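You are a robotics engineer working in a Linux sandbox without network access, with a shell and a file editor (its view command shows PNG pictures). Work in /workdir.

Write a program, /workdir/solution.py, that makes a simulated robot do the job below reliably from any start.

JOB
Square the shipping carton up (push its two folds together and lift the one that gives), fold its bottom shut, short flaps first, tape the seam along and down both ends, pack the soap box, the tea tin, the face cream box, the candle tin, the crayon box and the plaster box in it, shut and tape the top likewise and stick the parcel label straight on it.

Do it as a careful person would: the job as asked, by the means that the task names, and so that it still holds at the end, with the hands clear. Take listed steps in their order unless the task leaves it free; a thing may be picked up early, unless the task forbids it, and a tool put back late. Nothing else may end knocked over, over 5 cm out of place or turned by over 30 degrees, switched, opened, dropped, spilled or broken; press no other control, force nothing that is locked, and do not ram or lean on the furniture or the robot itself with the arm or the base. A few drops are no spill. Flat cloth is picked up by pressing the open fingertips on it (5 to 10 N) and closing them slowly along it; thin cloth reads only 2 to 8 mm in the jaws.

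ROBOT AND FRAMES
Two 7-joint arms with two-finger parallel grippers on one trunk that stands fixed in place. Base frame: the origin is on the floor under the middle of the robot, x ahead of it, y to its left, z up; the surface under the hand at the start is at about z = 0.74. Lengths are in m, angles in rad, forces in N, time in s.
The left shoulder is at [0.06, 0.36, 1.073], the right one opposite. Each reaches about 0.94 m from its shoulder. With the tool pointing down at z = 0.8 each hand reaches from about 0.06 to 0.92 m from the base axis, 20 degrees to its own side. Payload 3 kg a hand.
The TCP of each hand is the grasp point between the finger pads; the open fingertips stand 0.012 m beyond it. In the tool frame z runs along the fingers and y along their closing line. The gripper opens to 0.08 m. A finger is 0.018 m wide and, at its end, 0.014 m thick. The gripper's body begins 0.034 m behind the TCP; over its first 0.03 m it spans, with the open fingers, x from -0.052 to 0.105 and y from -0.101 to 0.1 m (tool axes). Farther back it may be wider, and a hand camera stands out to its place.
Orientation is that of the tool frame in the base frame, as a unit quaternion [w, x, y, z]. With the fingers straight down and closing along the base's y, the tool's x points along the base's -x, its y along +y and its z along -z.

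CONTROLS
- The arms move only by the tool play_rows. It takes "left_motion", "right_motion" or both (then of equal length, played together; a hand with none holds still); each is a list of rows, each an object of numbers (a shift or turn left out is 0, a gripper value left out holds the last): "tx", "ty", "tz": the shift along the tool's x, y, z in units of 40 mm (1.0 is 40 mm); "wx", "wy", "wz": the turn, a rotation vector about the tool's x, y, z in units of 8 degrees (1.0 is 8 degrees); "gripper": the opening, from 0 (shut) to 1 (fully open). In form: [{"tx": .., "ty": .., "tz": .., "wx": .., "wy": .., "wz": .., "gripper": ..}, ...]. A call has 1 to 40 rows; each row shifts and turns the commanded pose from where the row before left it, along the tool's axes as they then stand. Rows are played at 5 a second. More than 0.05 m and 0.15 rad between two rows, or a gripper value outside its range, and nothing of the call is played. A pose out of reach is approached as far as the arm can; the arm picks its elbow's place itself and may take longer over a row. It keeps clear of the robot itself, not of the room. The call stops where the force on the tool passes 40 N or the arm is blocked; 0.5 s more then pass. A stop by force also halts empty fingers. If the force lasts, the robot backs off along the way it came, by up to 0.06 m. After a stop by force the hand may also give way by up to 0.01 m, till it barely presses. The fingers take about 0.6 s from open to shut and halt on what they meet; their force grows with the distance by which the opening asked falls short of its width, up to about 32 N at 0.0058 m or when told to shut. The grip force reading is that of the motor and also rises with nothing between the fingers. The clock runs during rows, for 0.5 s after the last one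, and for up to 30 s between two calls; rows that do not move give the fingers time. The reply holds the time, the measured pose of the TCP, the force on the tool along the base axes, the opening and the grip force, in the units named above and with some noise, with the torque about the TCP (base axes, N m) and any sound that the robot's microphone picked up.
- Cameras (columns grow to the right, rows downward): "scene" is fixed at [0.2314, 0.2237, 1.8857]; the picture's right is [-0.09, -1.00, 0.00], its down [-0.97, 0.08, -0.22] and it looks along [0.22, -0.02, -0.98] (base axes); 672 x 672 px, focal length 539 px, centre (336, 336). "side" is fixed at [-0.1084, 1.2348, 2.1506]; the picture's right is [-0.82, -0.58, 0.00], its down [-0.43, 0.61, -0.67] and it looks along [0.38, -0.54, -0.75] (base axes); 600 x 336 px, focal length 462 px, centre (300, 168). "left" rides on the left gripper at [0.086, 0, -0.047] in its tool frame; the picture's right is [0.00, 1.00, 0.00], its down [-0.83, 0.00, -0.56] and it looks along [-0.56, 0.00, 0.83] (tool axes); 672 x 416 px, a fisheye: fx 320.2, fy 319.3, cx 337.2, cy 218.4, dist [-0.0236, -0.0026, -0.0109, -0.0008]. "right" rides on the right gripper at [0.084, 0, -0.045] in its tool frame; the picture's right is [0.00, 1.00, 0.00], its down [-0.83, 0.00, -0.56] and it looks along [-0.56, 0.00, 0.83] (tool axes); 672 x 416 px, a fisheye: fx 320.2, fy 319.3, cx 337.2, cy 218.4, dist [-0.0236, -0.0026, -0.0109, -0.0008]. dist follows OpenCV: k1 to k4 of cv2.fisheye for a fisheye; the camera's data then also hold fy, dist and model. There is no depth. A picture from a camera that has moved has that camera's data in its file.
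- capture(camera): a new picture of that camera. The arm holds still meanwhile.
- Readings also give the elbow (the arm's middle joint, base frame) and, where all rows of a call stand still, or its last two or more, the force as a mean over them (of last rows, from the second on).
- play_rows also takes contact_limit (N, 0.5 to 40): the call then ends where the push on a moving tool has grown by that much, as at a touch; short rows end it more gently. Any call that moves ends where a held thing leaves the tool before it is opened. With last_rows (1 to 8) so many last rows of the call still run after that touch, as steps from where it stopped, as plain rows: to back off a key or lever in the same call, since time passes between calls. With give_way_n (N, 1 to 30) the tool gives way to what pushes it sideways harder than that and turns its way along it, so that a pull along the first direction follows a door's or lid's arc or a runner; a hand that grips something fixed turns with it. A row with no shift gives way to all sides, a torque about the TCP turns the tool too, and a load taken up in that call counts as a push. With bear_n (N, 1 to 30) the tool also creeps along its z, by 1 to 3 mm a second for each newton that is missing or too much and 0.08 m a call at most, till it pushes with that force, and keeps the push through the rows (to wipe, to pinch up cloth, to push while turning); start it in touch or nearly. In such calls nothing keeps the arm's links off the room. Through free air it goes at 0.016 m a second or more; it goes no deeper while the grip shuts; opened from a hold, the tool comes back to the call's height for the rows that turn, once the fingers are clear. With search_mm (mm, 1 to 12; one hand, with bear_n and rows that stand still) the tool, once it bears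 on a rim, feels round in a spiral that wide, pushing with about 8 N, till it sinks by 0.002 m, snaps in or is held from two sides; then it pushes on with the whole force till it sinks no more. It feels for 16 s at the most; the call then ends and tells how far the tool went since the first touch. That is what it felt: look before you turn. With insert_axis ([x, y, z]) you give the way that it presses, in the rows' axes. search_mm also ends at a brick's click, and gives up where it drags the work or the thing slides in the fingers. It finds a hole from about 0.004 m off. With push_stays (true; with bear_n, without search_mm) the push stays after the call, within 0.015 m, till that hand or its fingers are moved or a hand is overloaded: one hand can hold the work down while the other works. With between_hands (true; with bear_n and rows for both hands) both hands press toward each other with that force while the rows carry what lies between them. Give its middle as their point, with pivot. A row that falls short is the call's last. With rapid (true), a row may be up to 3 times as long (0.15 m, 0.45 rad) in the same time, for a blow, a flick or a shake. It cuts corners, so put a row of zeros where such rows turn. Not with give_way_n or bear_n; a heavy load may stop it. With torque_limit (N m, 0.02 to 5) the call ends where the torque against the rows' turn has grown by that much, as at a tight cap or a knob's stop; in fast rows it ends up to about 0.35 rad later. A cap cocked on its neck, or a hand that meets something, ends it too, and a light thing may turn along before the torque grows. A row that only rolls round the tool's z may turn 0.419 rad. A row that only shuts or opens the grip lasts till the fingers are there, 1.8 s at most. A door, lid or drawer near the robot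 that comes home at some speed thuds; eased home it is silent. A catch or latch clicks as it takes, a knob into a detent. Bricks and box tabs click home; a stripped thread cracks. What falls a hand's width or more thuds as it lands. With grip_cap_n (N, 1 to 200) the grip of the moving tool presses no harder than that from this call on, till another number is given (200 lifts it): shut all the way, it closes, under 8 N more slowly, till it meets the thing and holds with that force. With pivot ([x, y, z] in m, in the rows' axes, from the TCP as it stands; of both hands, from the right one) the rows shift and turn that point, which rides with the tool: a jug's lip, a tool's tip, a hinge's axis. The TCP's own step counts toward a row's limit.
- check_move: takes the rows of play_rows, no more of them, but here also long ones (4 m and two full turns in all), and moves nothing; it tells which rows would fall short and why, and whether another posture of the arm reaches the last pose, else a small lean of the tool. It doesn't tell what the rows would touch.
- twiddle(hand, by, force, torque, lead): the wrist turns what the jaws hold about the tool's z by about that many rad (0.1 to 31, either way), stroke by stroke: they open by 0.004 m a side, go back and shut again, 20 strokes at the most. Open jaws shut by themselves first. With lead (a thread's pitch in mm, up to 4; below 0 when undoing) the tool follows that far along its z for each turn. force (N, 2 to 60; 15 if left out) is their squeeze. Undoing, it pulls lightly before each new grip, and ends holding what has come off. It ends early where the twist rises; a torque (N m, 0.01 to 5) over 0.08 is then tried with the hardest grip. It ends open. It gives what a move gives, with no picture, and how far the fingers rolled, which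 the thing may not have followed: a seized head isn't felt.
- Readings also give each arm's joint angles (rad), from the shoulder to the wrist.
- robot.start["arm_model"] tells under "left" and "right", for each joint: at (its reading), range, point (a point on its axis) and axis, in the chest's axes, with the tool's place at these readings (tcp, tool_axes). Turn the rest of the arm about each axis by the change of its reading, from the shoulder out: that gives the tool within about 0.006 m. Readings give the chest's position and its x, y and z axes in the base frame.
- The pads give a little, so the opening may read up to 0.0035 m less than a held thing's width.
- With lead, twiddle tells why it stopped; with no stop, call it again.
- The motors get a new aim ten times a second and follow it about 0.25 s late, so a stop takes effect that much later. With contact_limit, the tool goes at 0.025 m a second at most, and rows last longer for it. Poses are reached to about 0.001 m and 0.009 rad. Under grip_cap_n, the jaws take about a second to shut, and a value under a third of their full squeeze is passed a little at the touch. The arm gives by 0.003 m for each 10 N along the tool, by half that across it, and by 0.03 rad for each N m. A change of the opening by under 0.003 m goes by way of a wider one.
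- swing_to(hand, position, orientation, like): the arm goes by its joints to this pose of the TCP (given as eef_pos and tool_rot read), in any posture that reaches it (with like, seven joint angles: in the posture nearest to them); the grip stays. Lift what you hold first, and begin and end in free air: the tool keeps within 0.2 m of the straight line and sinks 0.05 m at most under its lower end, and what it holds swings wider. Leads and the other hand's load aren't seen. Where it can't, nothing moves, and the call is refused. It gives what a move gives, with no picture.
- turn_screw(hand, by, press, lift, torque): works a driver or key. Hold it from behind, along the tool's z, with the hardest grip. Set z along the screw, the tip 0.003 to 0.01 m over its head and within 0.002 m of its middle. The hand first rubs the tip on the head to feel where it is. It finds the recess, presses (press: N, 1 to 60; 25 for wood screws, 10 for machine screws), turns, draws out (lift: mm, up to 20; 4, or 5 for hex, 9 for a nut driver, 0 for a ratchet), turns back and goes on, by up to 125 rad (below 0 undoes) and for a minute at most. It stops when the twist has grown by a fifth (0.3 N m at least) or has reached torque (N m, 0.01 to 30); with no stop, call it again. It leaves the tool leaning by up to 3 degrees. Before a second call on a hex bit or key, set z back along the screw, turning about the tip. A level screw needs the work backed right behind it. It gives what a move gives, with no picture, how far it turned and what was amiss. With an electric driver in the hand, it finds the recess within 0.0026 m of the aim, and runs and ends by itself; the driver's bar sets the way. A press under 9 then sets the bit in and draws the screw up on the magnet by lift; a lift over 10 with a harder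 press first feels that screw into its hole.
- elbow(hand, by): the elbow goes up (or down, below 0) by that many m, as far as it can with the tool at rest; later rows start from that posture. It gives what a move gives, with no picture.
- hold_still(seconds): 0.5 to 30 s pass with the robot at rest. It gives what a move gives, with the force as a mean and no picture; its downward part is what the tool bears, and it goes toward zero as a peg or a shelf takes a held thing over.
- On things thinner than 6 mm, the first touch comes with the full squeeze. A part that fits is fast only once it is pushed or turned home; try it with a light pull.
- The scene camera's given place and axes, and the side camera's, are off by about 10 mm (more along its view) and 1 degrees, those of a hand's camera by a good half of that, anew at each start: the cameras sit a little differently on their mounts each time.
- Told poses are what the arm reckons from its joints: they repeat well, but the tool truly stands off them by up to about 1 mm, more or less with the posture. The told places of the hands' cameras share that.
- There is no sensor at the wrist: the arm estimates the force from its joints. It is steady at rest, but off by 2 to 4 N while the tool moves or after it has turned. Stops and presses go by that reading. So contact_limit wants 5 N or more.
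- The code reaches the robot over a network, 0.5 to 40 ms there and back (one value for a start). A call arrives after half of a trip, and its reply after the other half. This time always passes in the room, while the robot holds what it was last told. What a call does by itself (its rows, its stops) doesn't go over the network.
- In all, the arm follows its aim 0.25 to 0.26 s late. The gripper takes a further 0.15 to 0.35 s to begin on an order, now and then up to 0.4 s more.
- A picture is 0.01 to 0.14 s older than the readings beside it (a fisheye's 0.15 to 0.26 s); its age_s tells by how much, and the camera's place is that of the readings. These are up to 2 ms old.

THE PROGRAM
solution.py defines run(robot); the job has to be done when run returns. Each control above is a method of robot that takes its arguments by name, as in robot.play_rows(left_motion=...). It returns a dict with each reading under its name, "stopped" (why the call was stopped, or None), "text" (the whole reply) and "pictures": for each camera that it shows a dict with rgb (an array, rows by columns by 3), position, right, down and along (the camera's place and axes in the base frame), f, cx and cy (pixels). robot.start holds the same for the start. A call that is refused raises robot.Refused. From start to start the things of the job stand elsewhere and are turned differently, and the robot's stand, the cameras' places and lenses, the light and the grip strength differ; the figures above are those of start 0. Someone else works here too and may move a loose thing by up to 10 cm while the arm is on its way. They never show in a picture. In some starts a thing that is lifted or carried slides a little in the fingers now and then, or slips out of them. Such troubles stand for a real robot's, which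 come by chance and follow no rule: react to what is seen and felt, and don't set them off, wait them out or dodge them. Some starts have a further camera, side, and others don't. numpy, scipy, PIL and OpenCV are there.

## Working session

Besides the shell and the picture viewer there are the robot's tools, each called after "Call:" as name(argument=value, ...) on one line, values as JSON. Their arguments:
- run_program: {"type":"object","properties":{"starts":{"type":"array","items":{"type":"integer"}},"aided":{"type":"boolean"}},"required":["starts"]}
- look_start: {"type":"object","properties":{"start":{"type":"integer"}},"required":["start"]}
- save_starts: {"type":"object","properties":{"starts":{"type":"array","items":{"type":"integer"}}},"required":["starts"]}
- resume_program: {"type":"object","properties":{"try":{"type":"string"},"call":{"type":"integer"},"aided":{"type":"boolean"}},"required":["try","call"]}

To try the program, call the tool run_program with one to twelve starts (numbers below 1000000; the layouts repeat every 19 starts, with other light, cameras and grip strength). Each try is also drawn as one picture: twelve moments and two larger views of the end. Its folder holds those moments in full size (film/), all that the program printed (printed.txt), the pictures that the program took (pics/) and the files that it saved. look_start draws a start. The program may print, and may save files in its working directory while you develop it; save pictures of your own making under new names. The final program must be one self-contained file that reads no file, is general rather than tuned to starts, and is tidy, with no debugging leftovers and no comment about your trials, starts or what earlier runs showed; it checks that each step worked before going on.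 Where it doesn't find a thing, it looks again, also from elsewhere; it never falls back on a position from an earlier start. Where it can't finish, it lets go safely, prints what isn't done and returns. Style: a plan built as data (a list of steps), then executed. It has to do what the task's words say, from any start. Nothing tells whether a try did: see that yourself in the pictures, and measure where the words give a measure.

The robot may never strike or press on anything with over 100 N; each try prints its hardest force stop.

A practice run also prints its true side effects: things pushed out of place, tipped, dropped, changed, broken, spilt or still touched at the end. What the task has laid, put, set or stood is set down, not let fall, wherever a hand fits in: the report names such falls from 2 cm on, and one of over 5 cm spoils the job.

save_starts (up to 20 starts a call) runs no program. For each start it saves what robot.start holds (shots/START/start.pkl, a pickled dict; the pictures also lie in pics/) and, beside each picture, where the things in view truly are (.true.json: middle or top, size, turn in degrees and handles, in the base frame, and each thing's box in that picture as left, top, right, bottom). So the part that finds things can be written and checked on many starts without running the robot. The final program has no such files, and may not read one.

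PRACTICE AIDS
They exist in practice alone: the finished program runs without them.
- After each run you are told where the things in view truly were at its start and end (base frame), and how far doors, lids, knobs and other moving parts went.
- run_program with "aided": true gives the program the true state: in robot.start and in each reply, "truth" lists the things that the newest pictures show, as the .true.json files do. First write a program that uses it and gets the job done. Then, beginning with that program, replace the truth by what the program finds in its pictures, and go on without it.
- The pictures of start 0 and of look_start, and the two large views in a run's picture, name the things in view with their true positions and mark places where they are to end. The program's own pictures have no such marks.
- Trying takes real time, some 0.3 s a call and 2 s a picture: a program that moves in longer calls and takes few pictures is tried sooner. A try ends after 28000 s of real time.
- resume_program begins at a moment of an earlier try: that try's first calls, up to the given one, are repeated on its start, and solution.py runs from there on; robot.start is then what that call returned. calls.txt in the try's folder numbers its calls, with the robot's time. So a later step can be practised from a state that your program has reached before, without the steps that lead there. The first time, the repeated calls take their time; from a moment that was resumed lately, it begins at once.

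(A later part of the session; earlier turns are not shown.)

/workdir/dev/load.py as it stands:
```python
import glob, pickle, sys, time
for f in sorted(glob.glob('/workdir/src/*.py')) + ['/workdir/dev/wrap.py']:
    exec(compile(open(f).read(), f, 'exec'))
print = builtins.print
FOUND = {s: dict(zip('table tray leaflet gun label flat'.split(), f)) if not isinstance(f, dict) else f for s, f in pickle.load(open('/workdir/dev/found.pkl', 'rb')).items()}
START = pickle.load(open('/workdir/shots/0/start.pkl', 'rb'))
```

```bash
cd /workdir && cat build dev/wrap.py dev/aid.py dev/exe.py dev/sum dev/lg dev/res dev/sub.py dev/data.py; ls runs | tail -20
```

```text
#!/bin/bash
# build [dev parts...] -> solution.py
cd /workdir; cat src/*.py "$@" > solution.py; python3 -m py_compile solution.py && rm -rf __pycache__ && wc -l solution.py


# ============================================================ dev only
import builtins, pickle, time, traceback, base64, zlib
np.set_printoptions(suppress=True, linewidth=200, precision=4)
def print(*a, **k):
    with open('log.txt', 'a') as f: builtins.print(*a, file=f, **k)
def xyyaw(f): return f"({f[0,3]:.3f},{f[1,3]:.3f},{yaw_of(f):.0f})"
class Spy:
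    """logs every call"""
    def __init__(self, robot, n=0):
        self._r, self.start, self.Refused = robot, robot.start, robot.Refused
        self.truth = {e['name']: e for e in robot.start.get('truth') or []}; self.last = robot.start; self.n = n; self.shots = 0; self.was = {}
    def state(self, r):
        T = {n.replace('shipping carton', 'C'): e for n, e in self.truth.items()}; new = {}
        for n, e in sorted(T.items()):
            if 'now' in e and n not in ('C back wall', 'C right wall'): new[''.join(w[0] for w in n.split()[1:])] = (vec(e['now']), 1.5)
        if 'C' in T: new['C'] = (vec(*vec(*T['C']['centre']) * 1000, T['C']['yaw'], T['C']['tilt']), 1.5)
        for n, e in T.items():
            if n[0] != 'C' and 'centre' in e:
                p = vec(*e.get('handles', [e['centre']])[0]); held = False
                for h in HANDS:
                    w, x, y, z = r[h + '_tool_rot']; R = Rotation.from_quat([x, y, z, w]).inv(); d = R.apply(p - r[h + '_eef_pos'])
                    if norm(d) < .075 and r[h + '_gripper_force'] > 12: new[n[:6] + '@' + h[0]] = (np.r_[d * 1000, R.apply(vec(*e['centre']) - r[h + '_eef_pos'])[1:] * 1000 if 'gun' in n else []], 2.5); held = True
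                if not held: new[n[:6]] = (vec(*p * 1000, e['yaw'], e['tilt']), 2.5)
        out = []
        for k, (v, tol) in new.items():
            if k not in self.was and '@' not in k and k != 'C': self.was[k] = v
            elif k not in self.was or np.abs(self.was[k] - v).max() > tol: self.was[k] = v; out.append(k.replace(' ', '') + '=' + ','.join(f'{x:.0f}' for x in v))
        return ' '.join(out)
    def __getattr__(self, name):
        def call(**kw):
            r = getattr(self._r, name)(**kw); self.n += 1
            if r.get('truth'): self.truth = {e['name']: e for e in r['truth']}
            if name == 'capture': self.shots += 1; return r
            self.last = r
            hs = [h for h in HANDS if h + '_motion' in kw or kw.get('hand') == h] or HANDS
            rows = max([len(v) for k, v in kw.items() if k.endswith('_motion')] or [0])
            f = lambda v, n: ','.join(f'{x:.{n}f}' for x in v)
            print(f"  #{self.n} {name[:4]}{rows or ''} t={r['t']:.1f}", *[f"{h[0].upper()}({f(r[h + '_eef_pos'], 3)}) F({f(r[h + '_force'], 0)}) o{r[h + '_opening'] * 1000:.1f}{' M%.1f' % r[h + '_torque'][1] if .02 < r[h + '_opening'] < .029 else ''}" for h in hs], '|', self.state(r),
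                  *[l for l in r['text'].split('\n') if l.startswith('heard')], ('STOP ' + r['stopped'][:110]) if r['stopped'] else '')
            return r
        return call
def room_from(table, tray, leaflet, gun, label):
    return {"table": [Box(table, (0, 0.6, -0.1), (0.8, -TABLE_WIDTH, 0))], **furniture(table), "tray": tray_boxes(tray), "leaflet": leaflet_boxes(leaflet), "gun": gun_boxes(gun), "feeder": feeder_boxes(label)}

# ---- truth in place of sight
SPY = None; JOB = None; SHOTS = []; USE = globals().get('USE', ())
def body_points(wall, ang):
    """name -> (centre, pivot) in the frame with the bottom's rim up"""
    c = Carton(pose(), 90 - wall, [ang.get(n + ' bottom flap', 0) for n in ('left', 'right', 'front', 'back')], [ang.get(n + ' top flap', 0) for n in ('left', 'right', 'front', 'back')])
    names = [f'{s} {p}' for s in ('left', 'right', 'front', 'back') for p in ('wall', 'bottom flap', 'top flap')]
    return c, {n: (apply(f, (0, 0, l / 2)), f[:3, 3]) for n, (f, h, l) in zip(names, c.panels())}
ANG = {}
def true_carton(truth, guess=None, raw=False):
    T = {(n[16:] or 'front wall'): e for n, e in truth.items() if n.startswith('shipping carton') and 'inside' not in n}
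    for n, e in T.items():
        if 'now' in e: ANG['wall' if 'wall' in n else n] = 180 - e['now'] if n == 'back wall' else e['now']
    c, P = body_points(ANG.get('wall', 90), ANG); a, b = [], []
    for n, e in T.items():
        a.append(P[n][0]); b.append(e['centre'])
        if 'flap' in n: a.append(P[n][1]); b.append(e['pivot'])
    a, b = np.array(a), np.array(b); R, rms = Rotation.align_vectors(b - b.mean(0), a - a.mean(0))
    c = c._replace(frame=pose(b.mean(0) - R.apply(a.mean(0)), R.as_matrix()))
    if c.frame[2, 2] < -.7 and not raw:
        c = Carton(c.frame @ shift(z=-HEIGHT) @ turn(Y, 180), -c.skew, [c.lower[k] for k in (1, 0, 2, 3)], [c.upper[k] for k in (1, 0, 2, 3)])
    return c
def true_flat(T):
    c = T.get('shipping carton inside')
    if 'shipping carton' in T: C = vec(*T['shipping carton']['centre'][:2]); yaw = T['shipping carton']['yaw']
    elif c: yaw = c['yaw']; C = vec(*c['top'][:2]) + vec(-sin(yaw), cos(yaw)) * 0.0445
    else:
        k = true_carton(T); yaw = yaw_of(k.frame); C = apply(list(k.panels())[6][0], (0, 0, HEIGHT / 2))[:2]
    if 'shipping carton back wall' in T:
        e = vec(*T['shipping carton back wall']['pivot'][:2]) - C; yaw = math.degrees(math.atan2(e[1], e[0]))
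    return level(*C, TABLE, yaw)
def true_gun(T):
    e = T['blue tape gun']; return level(*e['handles'][0][:2], GUN_HEIGHT, e['yaw'])
def true_label(T):
    e = T['parcel label']; return level(*e['centre'], wrap(e['yaw'] + 90, 180))
def true_items(T):
    return {i: level(*T[i.name]['centre'][:2], T[i.name]['foot_top_z'][0], T[i.name]['yaw']) for i in ITEMS if i.name in T}
def show_carton(c): return f"{xyyaw(c.frame if abs(c.frame[2, 0]) < .7 else c.frame @ turn(Z, -90))} sk {c.skew:.0f} {np.int32(np.round(c.upper))}"
def record(kind, views, *args):
    SHOTS.append(dict(kind=kind, step=STEP, views=[(v.hand, v.number, v.frame, v.balls) for v in views], wood=JOB.eyes.wood, args=[tuple(a) if isinstance(a, tuple) else a for a in args], truth=dict(SPY.truth), ang=dict(ANG)))
    pickle.dump(SHOTS, open('shots.pkl', 'wb'))
_view_init = View.__init__
def _init(self, picture, hand, balls):
    _view_init(self, picture, hand, balls); self.number, self.balls = SPY.shots if SPY else 0, balls
View.__init__ = _init
REAL = {n: globals().get(n) for n in ('find_carton', 'find_flat', 'find_gun', 'find_label', 'find_item', 'handle_share', 'untaped', 'share_inside', 'fit_item')}
def find_carton(views, guess, *more):
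    seen = REAL['find_carton'](views, guess, *more)
    try:
        c = true_carton(SPY.truth)
        if np.trace(c.frame[:3, :2].T @ guess.frame[:3, :2]) < 0: c = Carton(c.frame @ turn(Z, 180), c.skew, *[[a[k] for k in (1, 0, 3, 2)] for a in c[2:4]])
    except Exception: c = None
    record('carton', views, guess, c or seen or guess, *more)
    if seen is None: print('CARTON NOT SEEN; guess', show_carton(guess), 'truth', c and show_carton(c))
    else: print('CARTON', show_carton(seen), 'moved', (apart(seen.frame, guess.frame) * vec(1000, 1)).round(), *(['err', ((seen.frame - c.frame)[:2, 3] * 1000).round(), round(apart(seen.frame, c.frame)[1]), round(seen.skew - c.skew), round(np.abs(np.subtract(seen.upper, c.upper)).max())] if c else []))
    return seen
def compare(kind, true, views, *a, **k):
    try: f = true(SPY.truth)
    except Exception: f = None
    seen = REAL['find_' + kind](*a, views, **k); record(kind, views, k, *a)
    print(kind.upper(), *[i.name[:4] for i in a], seen is not None and xyyaw(seen), *([] if f is None else ['truth', xyyaw(f)] if seen is None else ['err', ((seen - f)[:2, 3] * 1000).round(), round(wrap(yaw_of(seen) - yaw_of(f), 90))])); return seen
def find_flat(views, **k): return compare('flat', true_flat, views, **k)
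def find_gun(views, **k): return compare('gun', true_gun, views, **k)
def find_label(views, z=FEEDER_TOP, raised=0.0, **k):
    r = compare('label', true_label, views, z=z, raised=raised, **k)
    return JOB.label_place() if raised and globals().get('BLIND_LABEL') else r
def find_item(items, views, **k):
    seen = REAL['find_item'](items, views, **k); record('item', views, k, items[0]); e = SPY.truth.get(items[0].name)
    print('ITEM', items[0].name[:4], seen is not None and xyyaw(seen.place), *([seen.size] if seen and len(items) > 1 else []), *([] if e is None else ['truth', e['centre']] if seen is None else ['err', ((seen.place[:3, 3] + seen.size[2] / 2 * Z - e['centre']) * 1000).round(), round(wrap(yaw_of(seen.place) - e['yaw'], 90)) * (seen.shape != 'tin')])); return seen
def untaped(views, c):
    r = REAL['untaped'](views, c); record('tape', views, c); e = LENGTH / 2 + CARD
    f = lambda L: ''.join(str(int(np.clip(10 * tape_contrast(views, c, *s), 0, 9))) for s in L)
    print('TAPE', r, f([(-e, z, -X) for z in sweep(-.08, -.005, .005)]), f([(x, CARD / 2, Z) for x in sweep(-.11, .11, .02)]), f([(e, z, X) for z in sweep(-.005, -.08, .005)])); return r
def share_inside(item, views, c):
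    r = REAL['share_inside'](item, views, c); record('inside', views, item, c); print(f'INSIDE {r:.2f}'); return r
def fit_item(item, views, place, reach=0.01):
    r = REAL['fit_item'](item, views, place, reach)
    if reach > .01: record('fingers', views, item, place); print(f'FINGERS {apart(r[0].place, place)[0] * 1000:.0f} q{r[1]:.2f}')
    return r
_way = Rig.way
def _logged_way(self, hand, *a):
    w = _way(self, hand, *a)
    if w.strain > .08 or w.swings: print(f'WAY {hand} {w.strain:.2f} swings {len(w.swings)}', *([w.trail[0].round(1), w.trail[-1].round(1)] if w.swings else []))
    return w
Rig.way = _logged_way
def true_fallen(T):
    e = T['blue tape gun']; h, c = vec(*e['handles'][0]), vec(*e['centre']); best = []
    R0 = Rotation.align_vectors([c - h], [(.0935, .0175, 0)])[0]
    corners = np.array(list(itertools.product((-.06, .247), (-.045, .08), (-.029, .029))))
    for a in np.arange(0, 360, .5):
        f = pose(h, (Rotation.from_rotvec(unit(c - h) * math.radians(a)) * R0).as_matrix())
        best.append((abs(math.degrees(math.acos(np.clip(f[2, 2], -1, 1))) - e['tilt']) + abs(wrap(yaw_of(f) - e['yaw'])) + 200 * abs(apply(f, corners)[:, 2].max() - e['foot_top_z'][1]), a, f))
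    return min(best)[2]

def state_of(job):
    d = {k: tuple(v) if isinstance(v, Carton) else v for k, v in vars(job).items() if k not in ('rig', 'eyes', 'put_down', 'otherwise')}
    d['items'] = {n: i.place for n, i in job.items.items()}
    return dict(job=d, aim=job.rig.aim, load=job.rig.load, joints={h: job.rig.joints(h) for h in HANDS}, opening={h: job.rig.opening(h) for h in HANDS}, room={n: [(b.frame, b.half, isinstance(b, Drum)) for b in bs] for n, bs in job.rig.room.items()}, eyes={k: v for k, v in vars(job.eyes).items() if k in ('mounts', 'wood')}, ang=ANG)
def restore(job, s):
    vars(job).update(s['job']); job.items = {i.name: i._replace(place=job.items[i.name]) for i in ITEMS if i.name in job.items}; job.carton = job.carton and Carton(*job.carton); job.rig.aim, job.rig.load = s['aim'], s['load']
    job.rig.room = {n: [(Drum if d else Box)(f, -h, h) for f, h, d in bs] for n, bs in s['room'].items()}; vars(job.eyes).update(s['eyes']); ANG.update(s['ang'])
    if len(job.rig.load['right']): job.put_down['right'] = job.lower_gun if not job.rig.room['gun'] else lambda: 0
def run(robot):
    global SPY, JOB
    SPY = Spy(robot); JOB = job = Job(SPY); states = {}; first = 0
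    if 'RESUME' in globals():
        first, SPY.n, s, globals()['LAST'] = min(pickle.loads(zlib.decompress(base64.b64decode(RESUME))), key=lambda e: sum(norm(pickle.loads(e[2])['joints'][h] - job.rig.joints(h)) for h in HANDS)); restore(job, pickle.loads(s))
    def wrapped(k, step):
        def action(job, *a):
            global STEP; STEP = k
            states.setdefault(k, (k, SPY.n, pickle.dumps(state_of(job)))); pickle.dump(states, open('states.pkl', 'wb'))
            print(f'== {k} {step.title} (call {SPY.n}, cpu {time.process_time():.0f}, {time.strftime("%H:%M")})')
            try: step.action(job, *a)
            except (Trouble, robot.Refused) as e:
                where = '>'.join(f'{f.name}:{f.lineno}' for f in traceback.extract_tb(e.__traceback__)[1:3]); print('TROUBLE', where); builtins.print(f'trouble {k} #{SPY.n} {where} {str(e)[:70]}')
                SPY.capture(camera='scene'); raise
        return step._replace(action=action)
    try: left = execute(job, [wrapped(*ks) for ks in enumerate(PLAN)][:globals().get('LAST', 99) + 1], first)
    except Exception: print(traceback.format_exc()); builtins.print('CRASH', traceback.format_exc()[-300:]); return
    builtins.print('flaws', job.flaws, 'left', len(left))
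#!/bin/bash
# sum run_glob : notable lines
for d in /workdir/runs/$1*; do echo "--- $(basename $d)"; awk '/^== /{k=$2} /STOP.*changed by as much/ && k>=17 && k<=22 {next} /STOP|^TAPE|NOT SEEN|False|^LABEL|thud/{print k": "$0; next} /^CARTON/{s=$0; sub(/.*moved \[ */,"",s); if (s+0>14) print k": "$0; next} /^HANDLE/{h=h" "$2} /^INSIDE/{i=i" "$2} /^FINGERS/{f=f" "$2$3} /^WAY/{if ($3>.25) print k": "$1,$2,$3,$5} END{print "H"h" I"i" F"f}' $d/log.txt | sed -e 's/\([^0-9]\)0\.\([0-9]\)/\1.\2/g; s/ (the readings.*//; s/  */ /g; s/: the force on the tool passed its limit//' | cut -c1-190; done
#!/bin/bash
# lg run_glob first last : compact log of steps
for d in /workdir/runs/$1*; do echo "--- $(basename $d)"; awk -v a=${2:-0} -v b=${3:-99} '/^== /{k=$2} k>=a&&k<=b' $d/log.txt | grep -v '^ *[~^]*$' | grep -v "${4:-hold t=}" | sed -e 's/\([^0-9]\)0\.\([0-9]\)/\1.\2/g; s/ bw=[0-9]*//; s/ rw=[0-9]*//; s/, /,/g; s/ (the readings.*//; s/  */ /g' | cut -c1-200; done
#!/bin/bash
# res "run:first:last run:first:last ..." [extra parts] -> solution.py for resume_program
cd /workdir; spec=$1; shift
python3 - <<P
import pickle, zlib, base64, glob
all = []
for s in "$spec".split():
    d, k, last = s.split(':'); d = d.replace('_', '_start') if 'start' not in d else d
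    e = pickle.load(open(f'runs/{d}/states.pkl', 'rb'))[int(k)]; all.append((*e, int(last))); print(d, 'call', e[1])
open('/tmp/resume.py', 'w').write(f"RESUME = {base64.b64encode(zlib.compress(pickle.dumps(all)))!r}\n")
P
./build dev/wrap.py dev/aid.py dev/exe.py /tmp/resume.py "$@"
def sub(f, a, b):
    f = f if '/' in f else [p for p in __import__('glob').glob('/workdir/src/' + f + '_*.py')][0]
    s = open(f).read(); assert s.count(a) == 1, (f, a, s.count(a)); open(f, 'w').write(s.replace(a, b))
def span(f, a, b, new):
    """replace from the start of a up to (not including) b"""
    f = f if '/' in f else [p for p in __import__('glob').glob('/workdir/src/' + f + '_*.py')][0]
    s = open(f).read(); assert s.count(a) == 1, (f, a, s.count(a)); i = s.index(a); j = s.index(b, i + 1) if b else len(s); open(f, 'w').write(s[:i] + new + s[j:])
"""recorded views with truth"""
exec(open('/workdir/dev/load.py').read())
import json, os
from PIL import Image
exec(open('/workdir/dev/aid.py').read().split('def record(')[0])
def shots(pattern, kind=None):
    for d in sorted(glob.glob('/workdir/runs/' + pattern)):
        if not os.path.exists(d + '/shots.pkl'): continue
        pics = [p for p in sorted(glob.glob(d + '/pics/*.png'), key=lambda p: int(os.path.basename(p).split('_')[0])) if '/000_' not in p]
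        S = pickle.load(open(d + '/shots.pkl', 'rb'))
        ok = lambda o: all(v[1] + o <= len(pics) and v[0] in pics[v[1] - 1 + o] and norm(json.load(open(pics[v[1] - 1 + o][:-3] + 'json'))['position'] - v[2][:3, 3]) < .025 for s in S for v in s['views'])
        off = next((o for o in (0, 1, 2) if ok(o)), None)
        if off is None: continue
        for k, s in enumerate(S):
            if kind and s['kind'] != kind: continue
            s['name'] = f"{os.path.basename(d).replace('start', '')}:{k} step {s['step']}"; s['files'] = [pics[v[1] - 1 + off] for v in s['views']]
            yield s
def views_of(s):
    out = []
    for (hand, n, frame, balls), f in zip(s['views'], s['files']):
        assert hand in f
        p = json.load(open(f[:-3] + 'json')); p['rgb'] = np.asarray(Image.open(f).convert('RGB'))
        v = View(p, hand, balls); v.rgb = p['rgb']; out.append(v.correct(inv(v.frame) @ frame, s['wood']))
    return out
def draw(view, *sets, gamma=.7, scale=1):
    im = np.ascontiguousarray(np.uint8(255 * (view.rgb / 255) ** gamma)); im = cv2.resize(im, None, fx=scale, fy=scale, interpolation=cv2.INTER_CUBIC)
    for (pieces, solids), col in zip(sets, ((0, 255, 0), (255, 0, 0), (0, 0, 255))):
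        for p in view.pixels(pieces.mean(1)[view.sees(pieces.mean(1), solids)]): cv2.circle(im, tuple(np.int32(np.rint((p + .5) * scale - .5))), 0 if scale == 1 else 1, col, -1)
    return im
def save(ims, cols=2, name='m'):
    ims = ims + [ims[0] * 0] * (-len(ims) % cols)
    Image.fromarray(np.vstack([np.hstack(ims[i:i + cols]) for i in range(0, len(ims), cols)])).save(f'/workdir/pics/{name}.png')
057_start5
058_start5
059_start2
060_start11
061_start11
062_start11
063_start38
063_start39
063_start40
063_start41
064_start42
064_start43
064_start44
064_start45
065_start43
065_start45
066_start38
066_start41
066_start43
066_start45
```

```bash
cd /workdir; cat dev/x_label.py
```

```text
def drop_gun(job, roll, height=.2):
    rig = job.rig; job.take_gun()
    p = rig.easiest('right', [[lifted(job.gun, height) @ shift(0.08, .09) @ turn(Z, yaw) @ turn(X, roll) @ GUN_GRIP] for yaw in range(-90, 31, 20)])
    rig.reach(right=p); job.release('right', OPEN); rig.go(right=rig.aim['right'] @ shift(z=-.07)); rig.wait(1.5); rig.rise('right', by=.1)
def run(robot):
    global SPY, JOB, STEP
    SPY = Spy(robot); JOB = job = Job(SPY); STEP = 0; rig = job.rig
    job.survey()
    roll = min({.61: 90, .632: 135, .479: 110, .691: 150}.items(), key=lambda e: abs(e[0] - job.label[0, 3]))[1]
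    try: drop_gun(job, roll)
    except Trouble as e: print('T', e); job.let_go('right')
    views = job.eyes.corrected(job.look_round(vec(0, 0, .06)))
    rig.reach(right=look_pose(apply(job.gun, (.1, .05, 0)), 0, 70, .3)); job.eyes.take(['right']); T = dict(SPY.truth)
    g = true_fallen(T); print(T['blue tape gun'], g.round(3))
    for b in ((0, 20, -20), (70, 50, 90), (-70, -50, -90)):
        rig.reach(right=job.vantage('right', apply(g, (.08, .01, 0)), b, (55, 68), (.28, .34))); views += job.eyes.snap('right')
    SPY.truth = T; record('fallen', views, job.table)
    rig.reach(left=job.vantage('left', apply(job.label, (-.04, 0, 0)), yaw_of(job.label) + vec(-100, -110, -90), (45, 50), (.25, .3)))
    job.watch = lambda h: rig.aim['left']; jaws = rig.jaws
    def seen_jaws(h, o):
        job.eyes.take(['left']); r = jaws(h, o); job.eyes.take(['left']); return r
    rig.jaws = seen_jaws
    job.take_label(); job.eyes.take()
```

```bash
cd /workdir && grep -n "^== " runs/064_start44/log.txt | tail -22; dev/lg 064_start44 8 11 | head -70
```

```text
1:== 0 find the things (call 0, cpu 0, 08:37)
21:== 1 make room round the flat carton (call 20, cpu 17, 08:38)
32:== 2 square the carton up (call 32, cpu 21, 08:39)
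45:== 1 make room round the flat carton (call 41, cpu 25, 08:39)
60:== 1 make room round the flat carton (call 56, cpu 29, 08:40)
75:== 2 square the carton up (call 71, cpu 33, 08:41)
100:== 3 turn its bottom up (call 93, cpu 41, 08:42)
114:== 4 bring it into the tape gun's reach (call 106, cpu 47, 08:43)
124:== 5 fold the bottom's short flaps (call 116, cpu 50, 08:43)
135:== 6 fold the bottom's long flaps (call 124, cpu 61, 08:44)
152:== 7 see that the bottom is shut (call 139, cpu 64, 08:45)
156:== 8 take the tape gun (call 142, cpu 65, 08:45)
164:== 9 start the tape on the bottom's far end (call 149, cpu 65, 08:46)
171:== 10 tape the bottom's seam and near end (call 155, cpu 65, 08:47)
192:== 11 put the tape gun back (call 174, cpu 66, 08:48)
201:== 12 check the bottom's tape (call 181, cpu 69, 08:48)
--- 064_start44
== 8 take the tape gun (call 142,cpu 65,08:45)
 #143 play12 t=271.3 R(.475,-.241,.925) F(1,0,1) o44.4 | 
GUN (.406,-.241,0) err [2. 1.] 0
 #146 play3 t=274.1 R(.447,-.241,.804) F(0,-0,3) o44.4 | 
 #147 play2 t=276.7 R(.447,-.240,.754) F(0,2,-1) o44.4 | 
 #148 play1 t=278.3 R(.446,-.241,.754) F(1,-0,2) o22.0 M.0 | bluet@r=42,0,-15,17,-14 
 #149 play3 t=279.4 R(.446,-.240,.864) F(0,1,-6) o22.0 M.2 | bluet@r=29,-0,-19,17,27 
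== 9 start the tape on the bottom's far end (call 149,cpu 65,08:46)
 #150 play12 t=282.4 R(.589,.064,1.144) F(-0,-3,-6) o22.0 M-.1 | bluet@r=27,1,-23,18,33 
 #151 play10 t=285.0 R(.587,.070,1.088) F(-1,-5,-6) o22.0 M-.1 | bluet@r=32,1,-4,18,0 
 #152 play2 t=286.0 R(.585,.078,1.088) F(2,-6,-6) o22.0 M-.3 | bluet@r=31,1,0,18,-7 
 #153 play10 t=288.5 R(.678,.223,1.020) F(-0,-6,-3) o22.0 M-.4 | 
 #154 play28 t=294.6 R(.552,.192,1.144) F(2,-2,-2) o22.8 M-.9 | bluet@r=27,-0,-0,21,-6 heard: rip 
 #155 play2 t=295.5 R(.552,.191,1.148) F(1,-2,-2) o22.4 M-.3 | 
== 10 tape the bottom's seam and near end (call 155,cpu 65,08:47)
 #156 play1 t=296.3 R(.552,.190,1.148) F(1,-2,-1) o22.4 M-.3 | 
 #157 play2 t=297.2 R(.552,.191,1.148) F(3,-1,11) o22.4 M-.6 | 
 #158 play6 t=298.9 R(.543,.188,1.110) F(6,-2,-4) o36.0 | bluet@r=25,-14,-1,49,-6 heard: rip 
 #159 play2 t=299.8 L(.363,.134,.963) F(-1,1,-1) o60.0 | C=252,192,870,-165,87 bluet@r=21,-0,-1,18,-6 
WAY left .05 swings 1 [ .6 -.3 .1 2.8 0. .7 .8] [-.7 -.8 .9 2.9 1.5 1.2 -2.1]
 #160 play1 t=301.4 L(.363,.135,1.003) F(-0,-0,-2) o80.0 | C=249,191,869,-165,87 
 #161 swin t=305.9 L(.394,.209,1.016) F(-2,-3,2) o80.0 | C=243,191,865,-166,86 
 #162 play1 t=306.6 L(.394,.209,.976) F(0,-3,-0) o80.0 | C=241,190,864,-166,86 
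 #163 play2 t=307.6 L(.394,.210,.951) F(3,-0,6) o79.2 | C=237,188,863,-167,86 
 #164 play2 t=308.5 L(.395,.210,.946) F(4,-1,10) o79.2 | 
 #165 play2 t=309.4 L(.396,.211,.944) F(6,-0,16) o78.4 | 
 #166 play2 t=310.3 L(.396,.211,.939) F(6,1,14) o78.4 | 
 #167 play2 t=311.2 L(.397,.211,.936) F(8,2,16) o78.0 | 
 #168 play2 t=312.2 L(.397,.212,.933) F(10,1,18) o77.6 | C=235,188,862,-167,86 
 #169 play2 t=313.1 L(.397,.212,.931) F(10,3,20) o77.6 | 
 #170 play25 t=318.6 R(.161,.090,1.104) F(-0,0,-2) o26.4 M-.6 | C=234,185,862,-168,86 bluet@r=17,-4,-0,33,-6 heard: rip,rip 
 #171 play15 t=322.1 R(.133,.082,1.017) F(2,1,-1) o28.0 M-.9 | bluet@r=17,-5,0,38,-6 heard: rip 
 #172 play9 t=324.5 R(.193,.098,1.069) F(-1,-0,-2) o28.4 M-.5 | heard: rip,snap 
 #173 play5 t=326.0 R(.203,.100,1.170) F(1,-1,-6) o24.0 M.1 | C=232,183,863,-168,87 bluet@r=12,2,-1,7,-6 heard: rip 
 #174 play3 t=327.1 L(.378,.268,1.025) F(-2,-2,0) o80.0 | C=234,189,861,-168,85 
== 11 put the tape gun back (call 174,cpu 66,08:48)
WAY right .14 swings 2 [ 1.1 -.5 -.1 2.7 2.1 .9 .3] [ .3 -0. 0. 2.7 0. .4 .3]
 #175 play1 t=331.1 R(.203,.100,1.211) F(0,-1,-5) o23.6 M.1 | bluet@r=12,2,0,10,-5 
 #176 swin t=334.0 R(.373,-.025,1.149) F(0,3,-7) o22.0 M.2 | C=232,188,859,-170,86 bluet@r=7,-0,-6,17,54 heard: snap 
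 #177 swin t=335.4 R(.435,-.241,.905) F(1,2,-2) o22.0 M-.2 | C=229,183,858,-174,87 
 #178 play1 t=336.3 R(.435,-.241,.865) F(-1,1,-3) o22.0 M.0 | C=228,178,857,-177,89 bluet@r=9,-0,-3,18,37 
 #179 play3 t=341.1 R(.435,-.241,.770) F(-1,0,-1) o22.0 M-.3 | C=226,179,857,-177,89 bluet@r=8,-0,0,17,2 STOP stopped in row 3 (right hand): the force on the tool changed by as much as was asked; the 
 #180 play1 t=342.1 R(.435,-.241,.769) F(1,0,0) o44.8 | bluet=427,-242,769,0,0 
 #181 play2 t=343.1 R(.436,-.241,.839) F(-1,-1,-0) o44.8 | 
```

```bash
cd /workdir && dev/lg 064_start42 8 11; dev/lg 064_start42 28 31
```

```text
--- 064_start42
== 8 take the tape gun (call 94,cpu 44,08:43)
 #95 play10 t=183.5 R(.635,-.277,.924) F(1,-1,-1) o45.0 | 
GUN (.567,-.276,-1) err [ 1. -1.] 0
 #98 play3 t=186.2 R(.607,-.276,.804) F(0,-1,0) o45.0 | 
 #99 play2 t=188.7 R(.606,-.276,.754) F(0,-0,0) o45.0 | 
 #100 play1 t=190.3 R(.606,-.276,.754) F(-0,-0,-0) o21.9 M-.1 | bluet@r=41,0,-15,18,-15 
 #101 play3 t=191.5 R(.605,-.276,.864) F(0,1,-4) o21.9 M.2 | bluet@r=39,0,-21,17,-8 
== 9 start the tape on the bottom's far end (call 101,cpu 45,08:43)
 #102 play14 t=194.9 R(.701,-.102,1.143) F(2,0,-4) o21.9 M.1 | 
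 #103 play10 t=197.5 R(.701,-.096,1.088) F(2,-0,-2) o21.9 M.2 | 
 #104 play2 t=198.4 R(.702,-.087,1.087) F(1,-1,-3) o21.9 M.1 | bluet@r=40,-0,-16,18,-14 
 #105 play10 t=201.1 R(.838,.019,1.019) F(1,1,-2) o21.9 M-.1 | 
 #106 play28 t=207.2 R(.708,.031,1.142) F(1,2,-3) o21.9 M.2 | heard: rip,rip 
== 10 tape the bottom's seam and near end (call 106,cpu 45,08:44)
 #107 play1 t=207.9 R(.708,.031,1.142) F(1,2,-3) o21.9 M.3 | 
 #108 play2 t=208.8 R(.708,.031,1.137) F(2,1,1) o21.9 M.2 | heard: rip 
 #109 play1 t=209.5 R(.708,.031,1.137) F(3,1,3) o21.9 M.1 | 
 #110 play6 t=211.2 R(.693,.031,1.103) F(3,1,3) o21.9 M.6 | heard: rip 
 #111 play2 t=212.1 L(.509,.043,.963) F(0,1,-0) o60.0 | C=566,117,876,175,90 
 #112 play16 t=215.9 L(.565,.100,.975) F(-1,1,4) o79.9 | 
 #113 play2 t=216.8 L(.566,.101,.948) F(-3,2,4) o79.9 | 
 #114 play2 t=217.7 L(.566,.101,.944) F(-4,2,9) o79.8 | 
 #115 play2 t=218.6 L(.566,.101,.944) F(-6,2,18) o79.8 | 
 #116 play1 t=219.3 L(.566,.101,.944) F(-8,2,24) o79.8 | bluet@r=38,-0,-16,17,-14 
 #117 play20 t=223.8 R(.313,.066,1.096) F(-0,2,-2) o21.9 M.4 | heard: rip,rip,rip 
 #118 play15 t=227.3 R(.284,.068,1.012) F(-3,3,-5) o26.1 M.9 | C=568,118,876,175,90 bluet@r=36,8,-15,5,-16 heard: rip 
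 #119 play8 t=229.4 R(.345,.063,1.062) F(-3,1,-3) o26.2 M.9 | heard: snap 
 #120 play5 t=230.9 R(.354,.061,1.163) F(1,2,-4) o22.6 M.4 | bluet@r=33,1,-16,15,-14 
 #121 play3 t=232.1 L(.571,.160,1.024) F(-3,1,4) o79.9 | C=567,120,876,175,90 
== 11 put the tape gun back (call 121,cpu 45,08:45)
 #122 play20 t=236.6 R(.608,-.276,.865) F(0,1,-4) o22.0 M.4 | bluet@r=32,1,-20,18,-7 
 #123 play3 t=241.6 R(.608,-.276,.756) F(-1,1,-1) o22.0 M-.1 | bluet@r=34,-0,-16,17,-14 
 #124 play1 t=242.7 R(.608,-.276,.756) F(-2,0,-0) o45.0 | bluet=573,-276,769,-1,0 
 #125 play2 t=243.6 R(.608,-.276,.826) F(0,-0,-1) o45.0 | 
--- 064_start42
== 28 take the tape gun (call 455,cpu 111,08:58)
 #456 play10 t=728.7 R(.637,-.277,.925) F(-1,0,1) o45.2 | 
GUN (.574,-.277,-0)
 #459 play3 t=731.5 R(.615,-.278,.805) F(1,0,2) o45.2 | 
 #460 play2 t=734.8 R(.615,-.279,.755) F(-2,-0,-0) o45.2 | 
 #461 play1 t=736.4 R(.615,-.279,.755) F(-1,-1,2) o21.9 M-.1 | bluet@r=42,0,-14,18,-13 
 #462 play3 t=737.5 R(.614,-.278,.864) F(-1,-1,-6) o21.9 M.2 | bluet@r=39,-0,-21,18,-4 
== 29 start the tape on the top's far end (call 462,cpu 112,08:59)
WAY right .08 swings 0
 #463 play19 t=747.6 R(.707,-.111,1.060) F(-0,-0,-3) o21.9 M.1 | 
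 #464 play10 t=750.1 R(.708,-.105,1.004) F(1,-2,-4) o22.0 M-.1 | bluet@r=40,-0,-18,18,-6 
 #465 play2 t=751.0 R(.709,-.095,1.005) F(1,-1,-4) o21.9 M.1 | bluet@r=40,-0,-14,18,-13 
 #466 play10 t=753.6 R(.851,.003,.938) F(0,-1,-3) o21.9 M.0 | 
 #467 play28 t=759.7 R(.722,.021,1.059) F(1,1,-4) o21.9 M.0 | heard: rip,rip,rip 
== 30 tape the top's seam and near end (call 467,cpu 118,09:00)
 #468 play1 t=760.4 R(.722,.021,1.059) F(1,1,-4) o21.9 M-.0 | 
 #469 play2 t=761.3 R(.722,.022,1.053) F(0,1,-5) o21.9 M-.0 | 
 #470 play2 t=762.2 R(.722,.022,1.052) F(1,1,1) o21.9 M-.0 | 
 #471 play1 t=762.9 R(.722,.021,1.052) F(1,1,5) o21.9 M.1 | 
 #472 play6 t=764.6 R(.706,.024,1.018) F(0,0,2) o21.9 M.6 | heard: rip 
 #473 play2 t=765.5 L(.511,.041,.878) F(3,-4,-3) o60.0 | 
 #474 play12 t=768.5 L(.584,.101,.892) F(-0,-2,2) o79.9 | 
 #475 play2 t=769.4 L(.585,.101,.866) F(-0,-0,0) o79.9 | 
 #476 play2 t=770.3 L(.585,.102,.860) F(-1,0,3) o79.8 | 
 #477 play2 t=771.2 L(.585,.102,.860) F(-3,1,12) o79.8 | 
 #478 play2 t=772.1 L(.585,.102,.860) F(-5,1,20) o79.8 | 
 #479 play18 t=776.2 R(.333,.080,1.010) F(-0,1,0) o21.9 M-.4 | heard: rip,rip,rip 
 #480 play15 t=779.7 R(.303,.084,.925) F(-6,3,-4) o26.9 M.9 | bluet@r=36,9,-15,3,-13 heard: rip,snap,rip 
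 #481 play8 t=781.8 R(.362,.075,.977) F(-5,3,-2) o26.9 M.6 | heard: snap 
 #482 play5 t=783.5 R(.371,.074,1.076) F(0,2,-4) o22.1 M.3 | bluet@r=34,0,-15,16,-11 
 #483 play3 t=785.4 L(.593,.161,.942) F(-0,-0,3) o79.9 | 
== 31 put the tape gun back (call 483,cpu 118,09:01)
 #484 play19 t=789.7 R(.617,-.279,.866) F(-0,-1,-5) o21.9 M.1 | bluet@r=31,0,-21,17,-0 
 #485 play3 t=794.8 R(.618,-.278,.756) F(1,1,-0) o22.0 M-.1 | bluet@r=34,-0,-14,18,-12 
 #486 play1 t=795.9 R(.618,-.278,.756) F(0,2,2) o44.9 | bluet=583,-277,769,-1,0 
 #487 play2 t=796.8 R(.617,-.278,.826) F(-1,0,1) o44.9 | 
```

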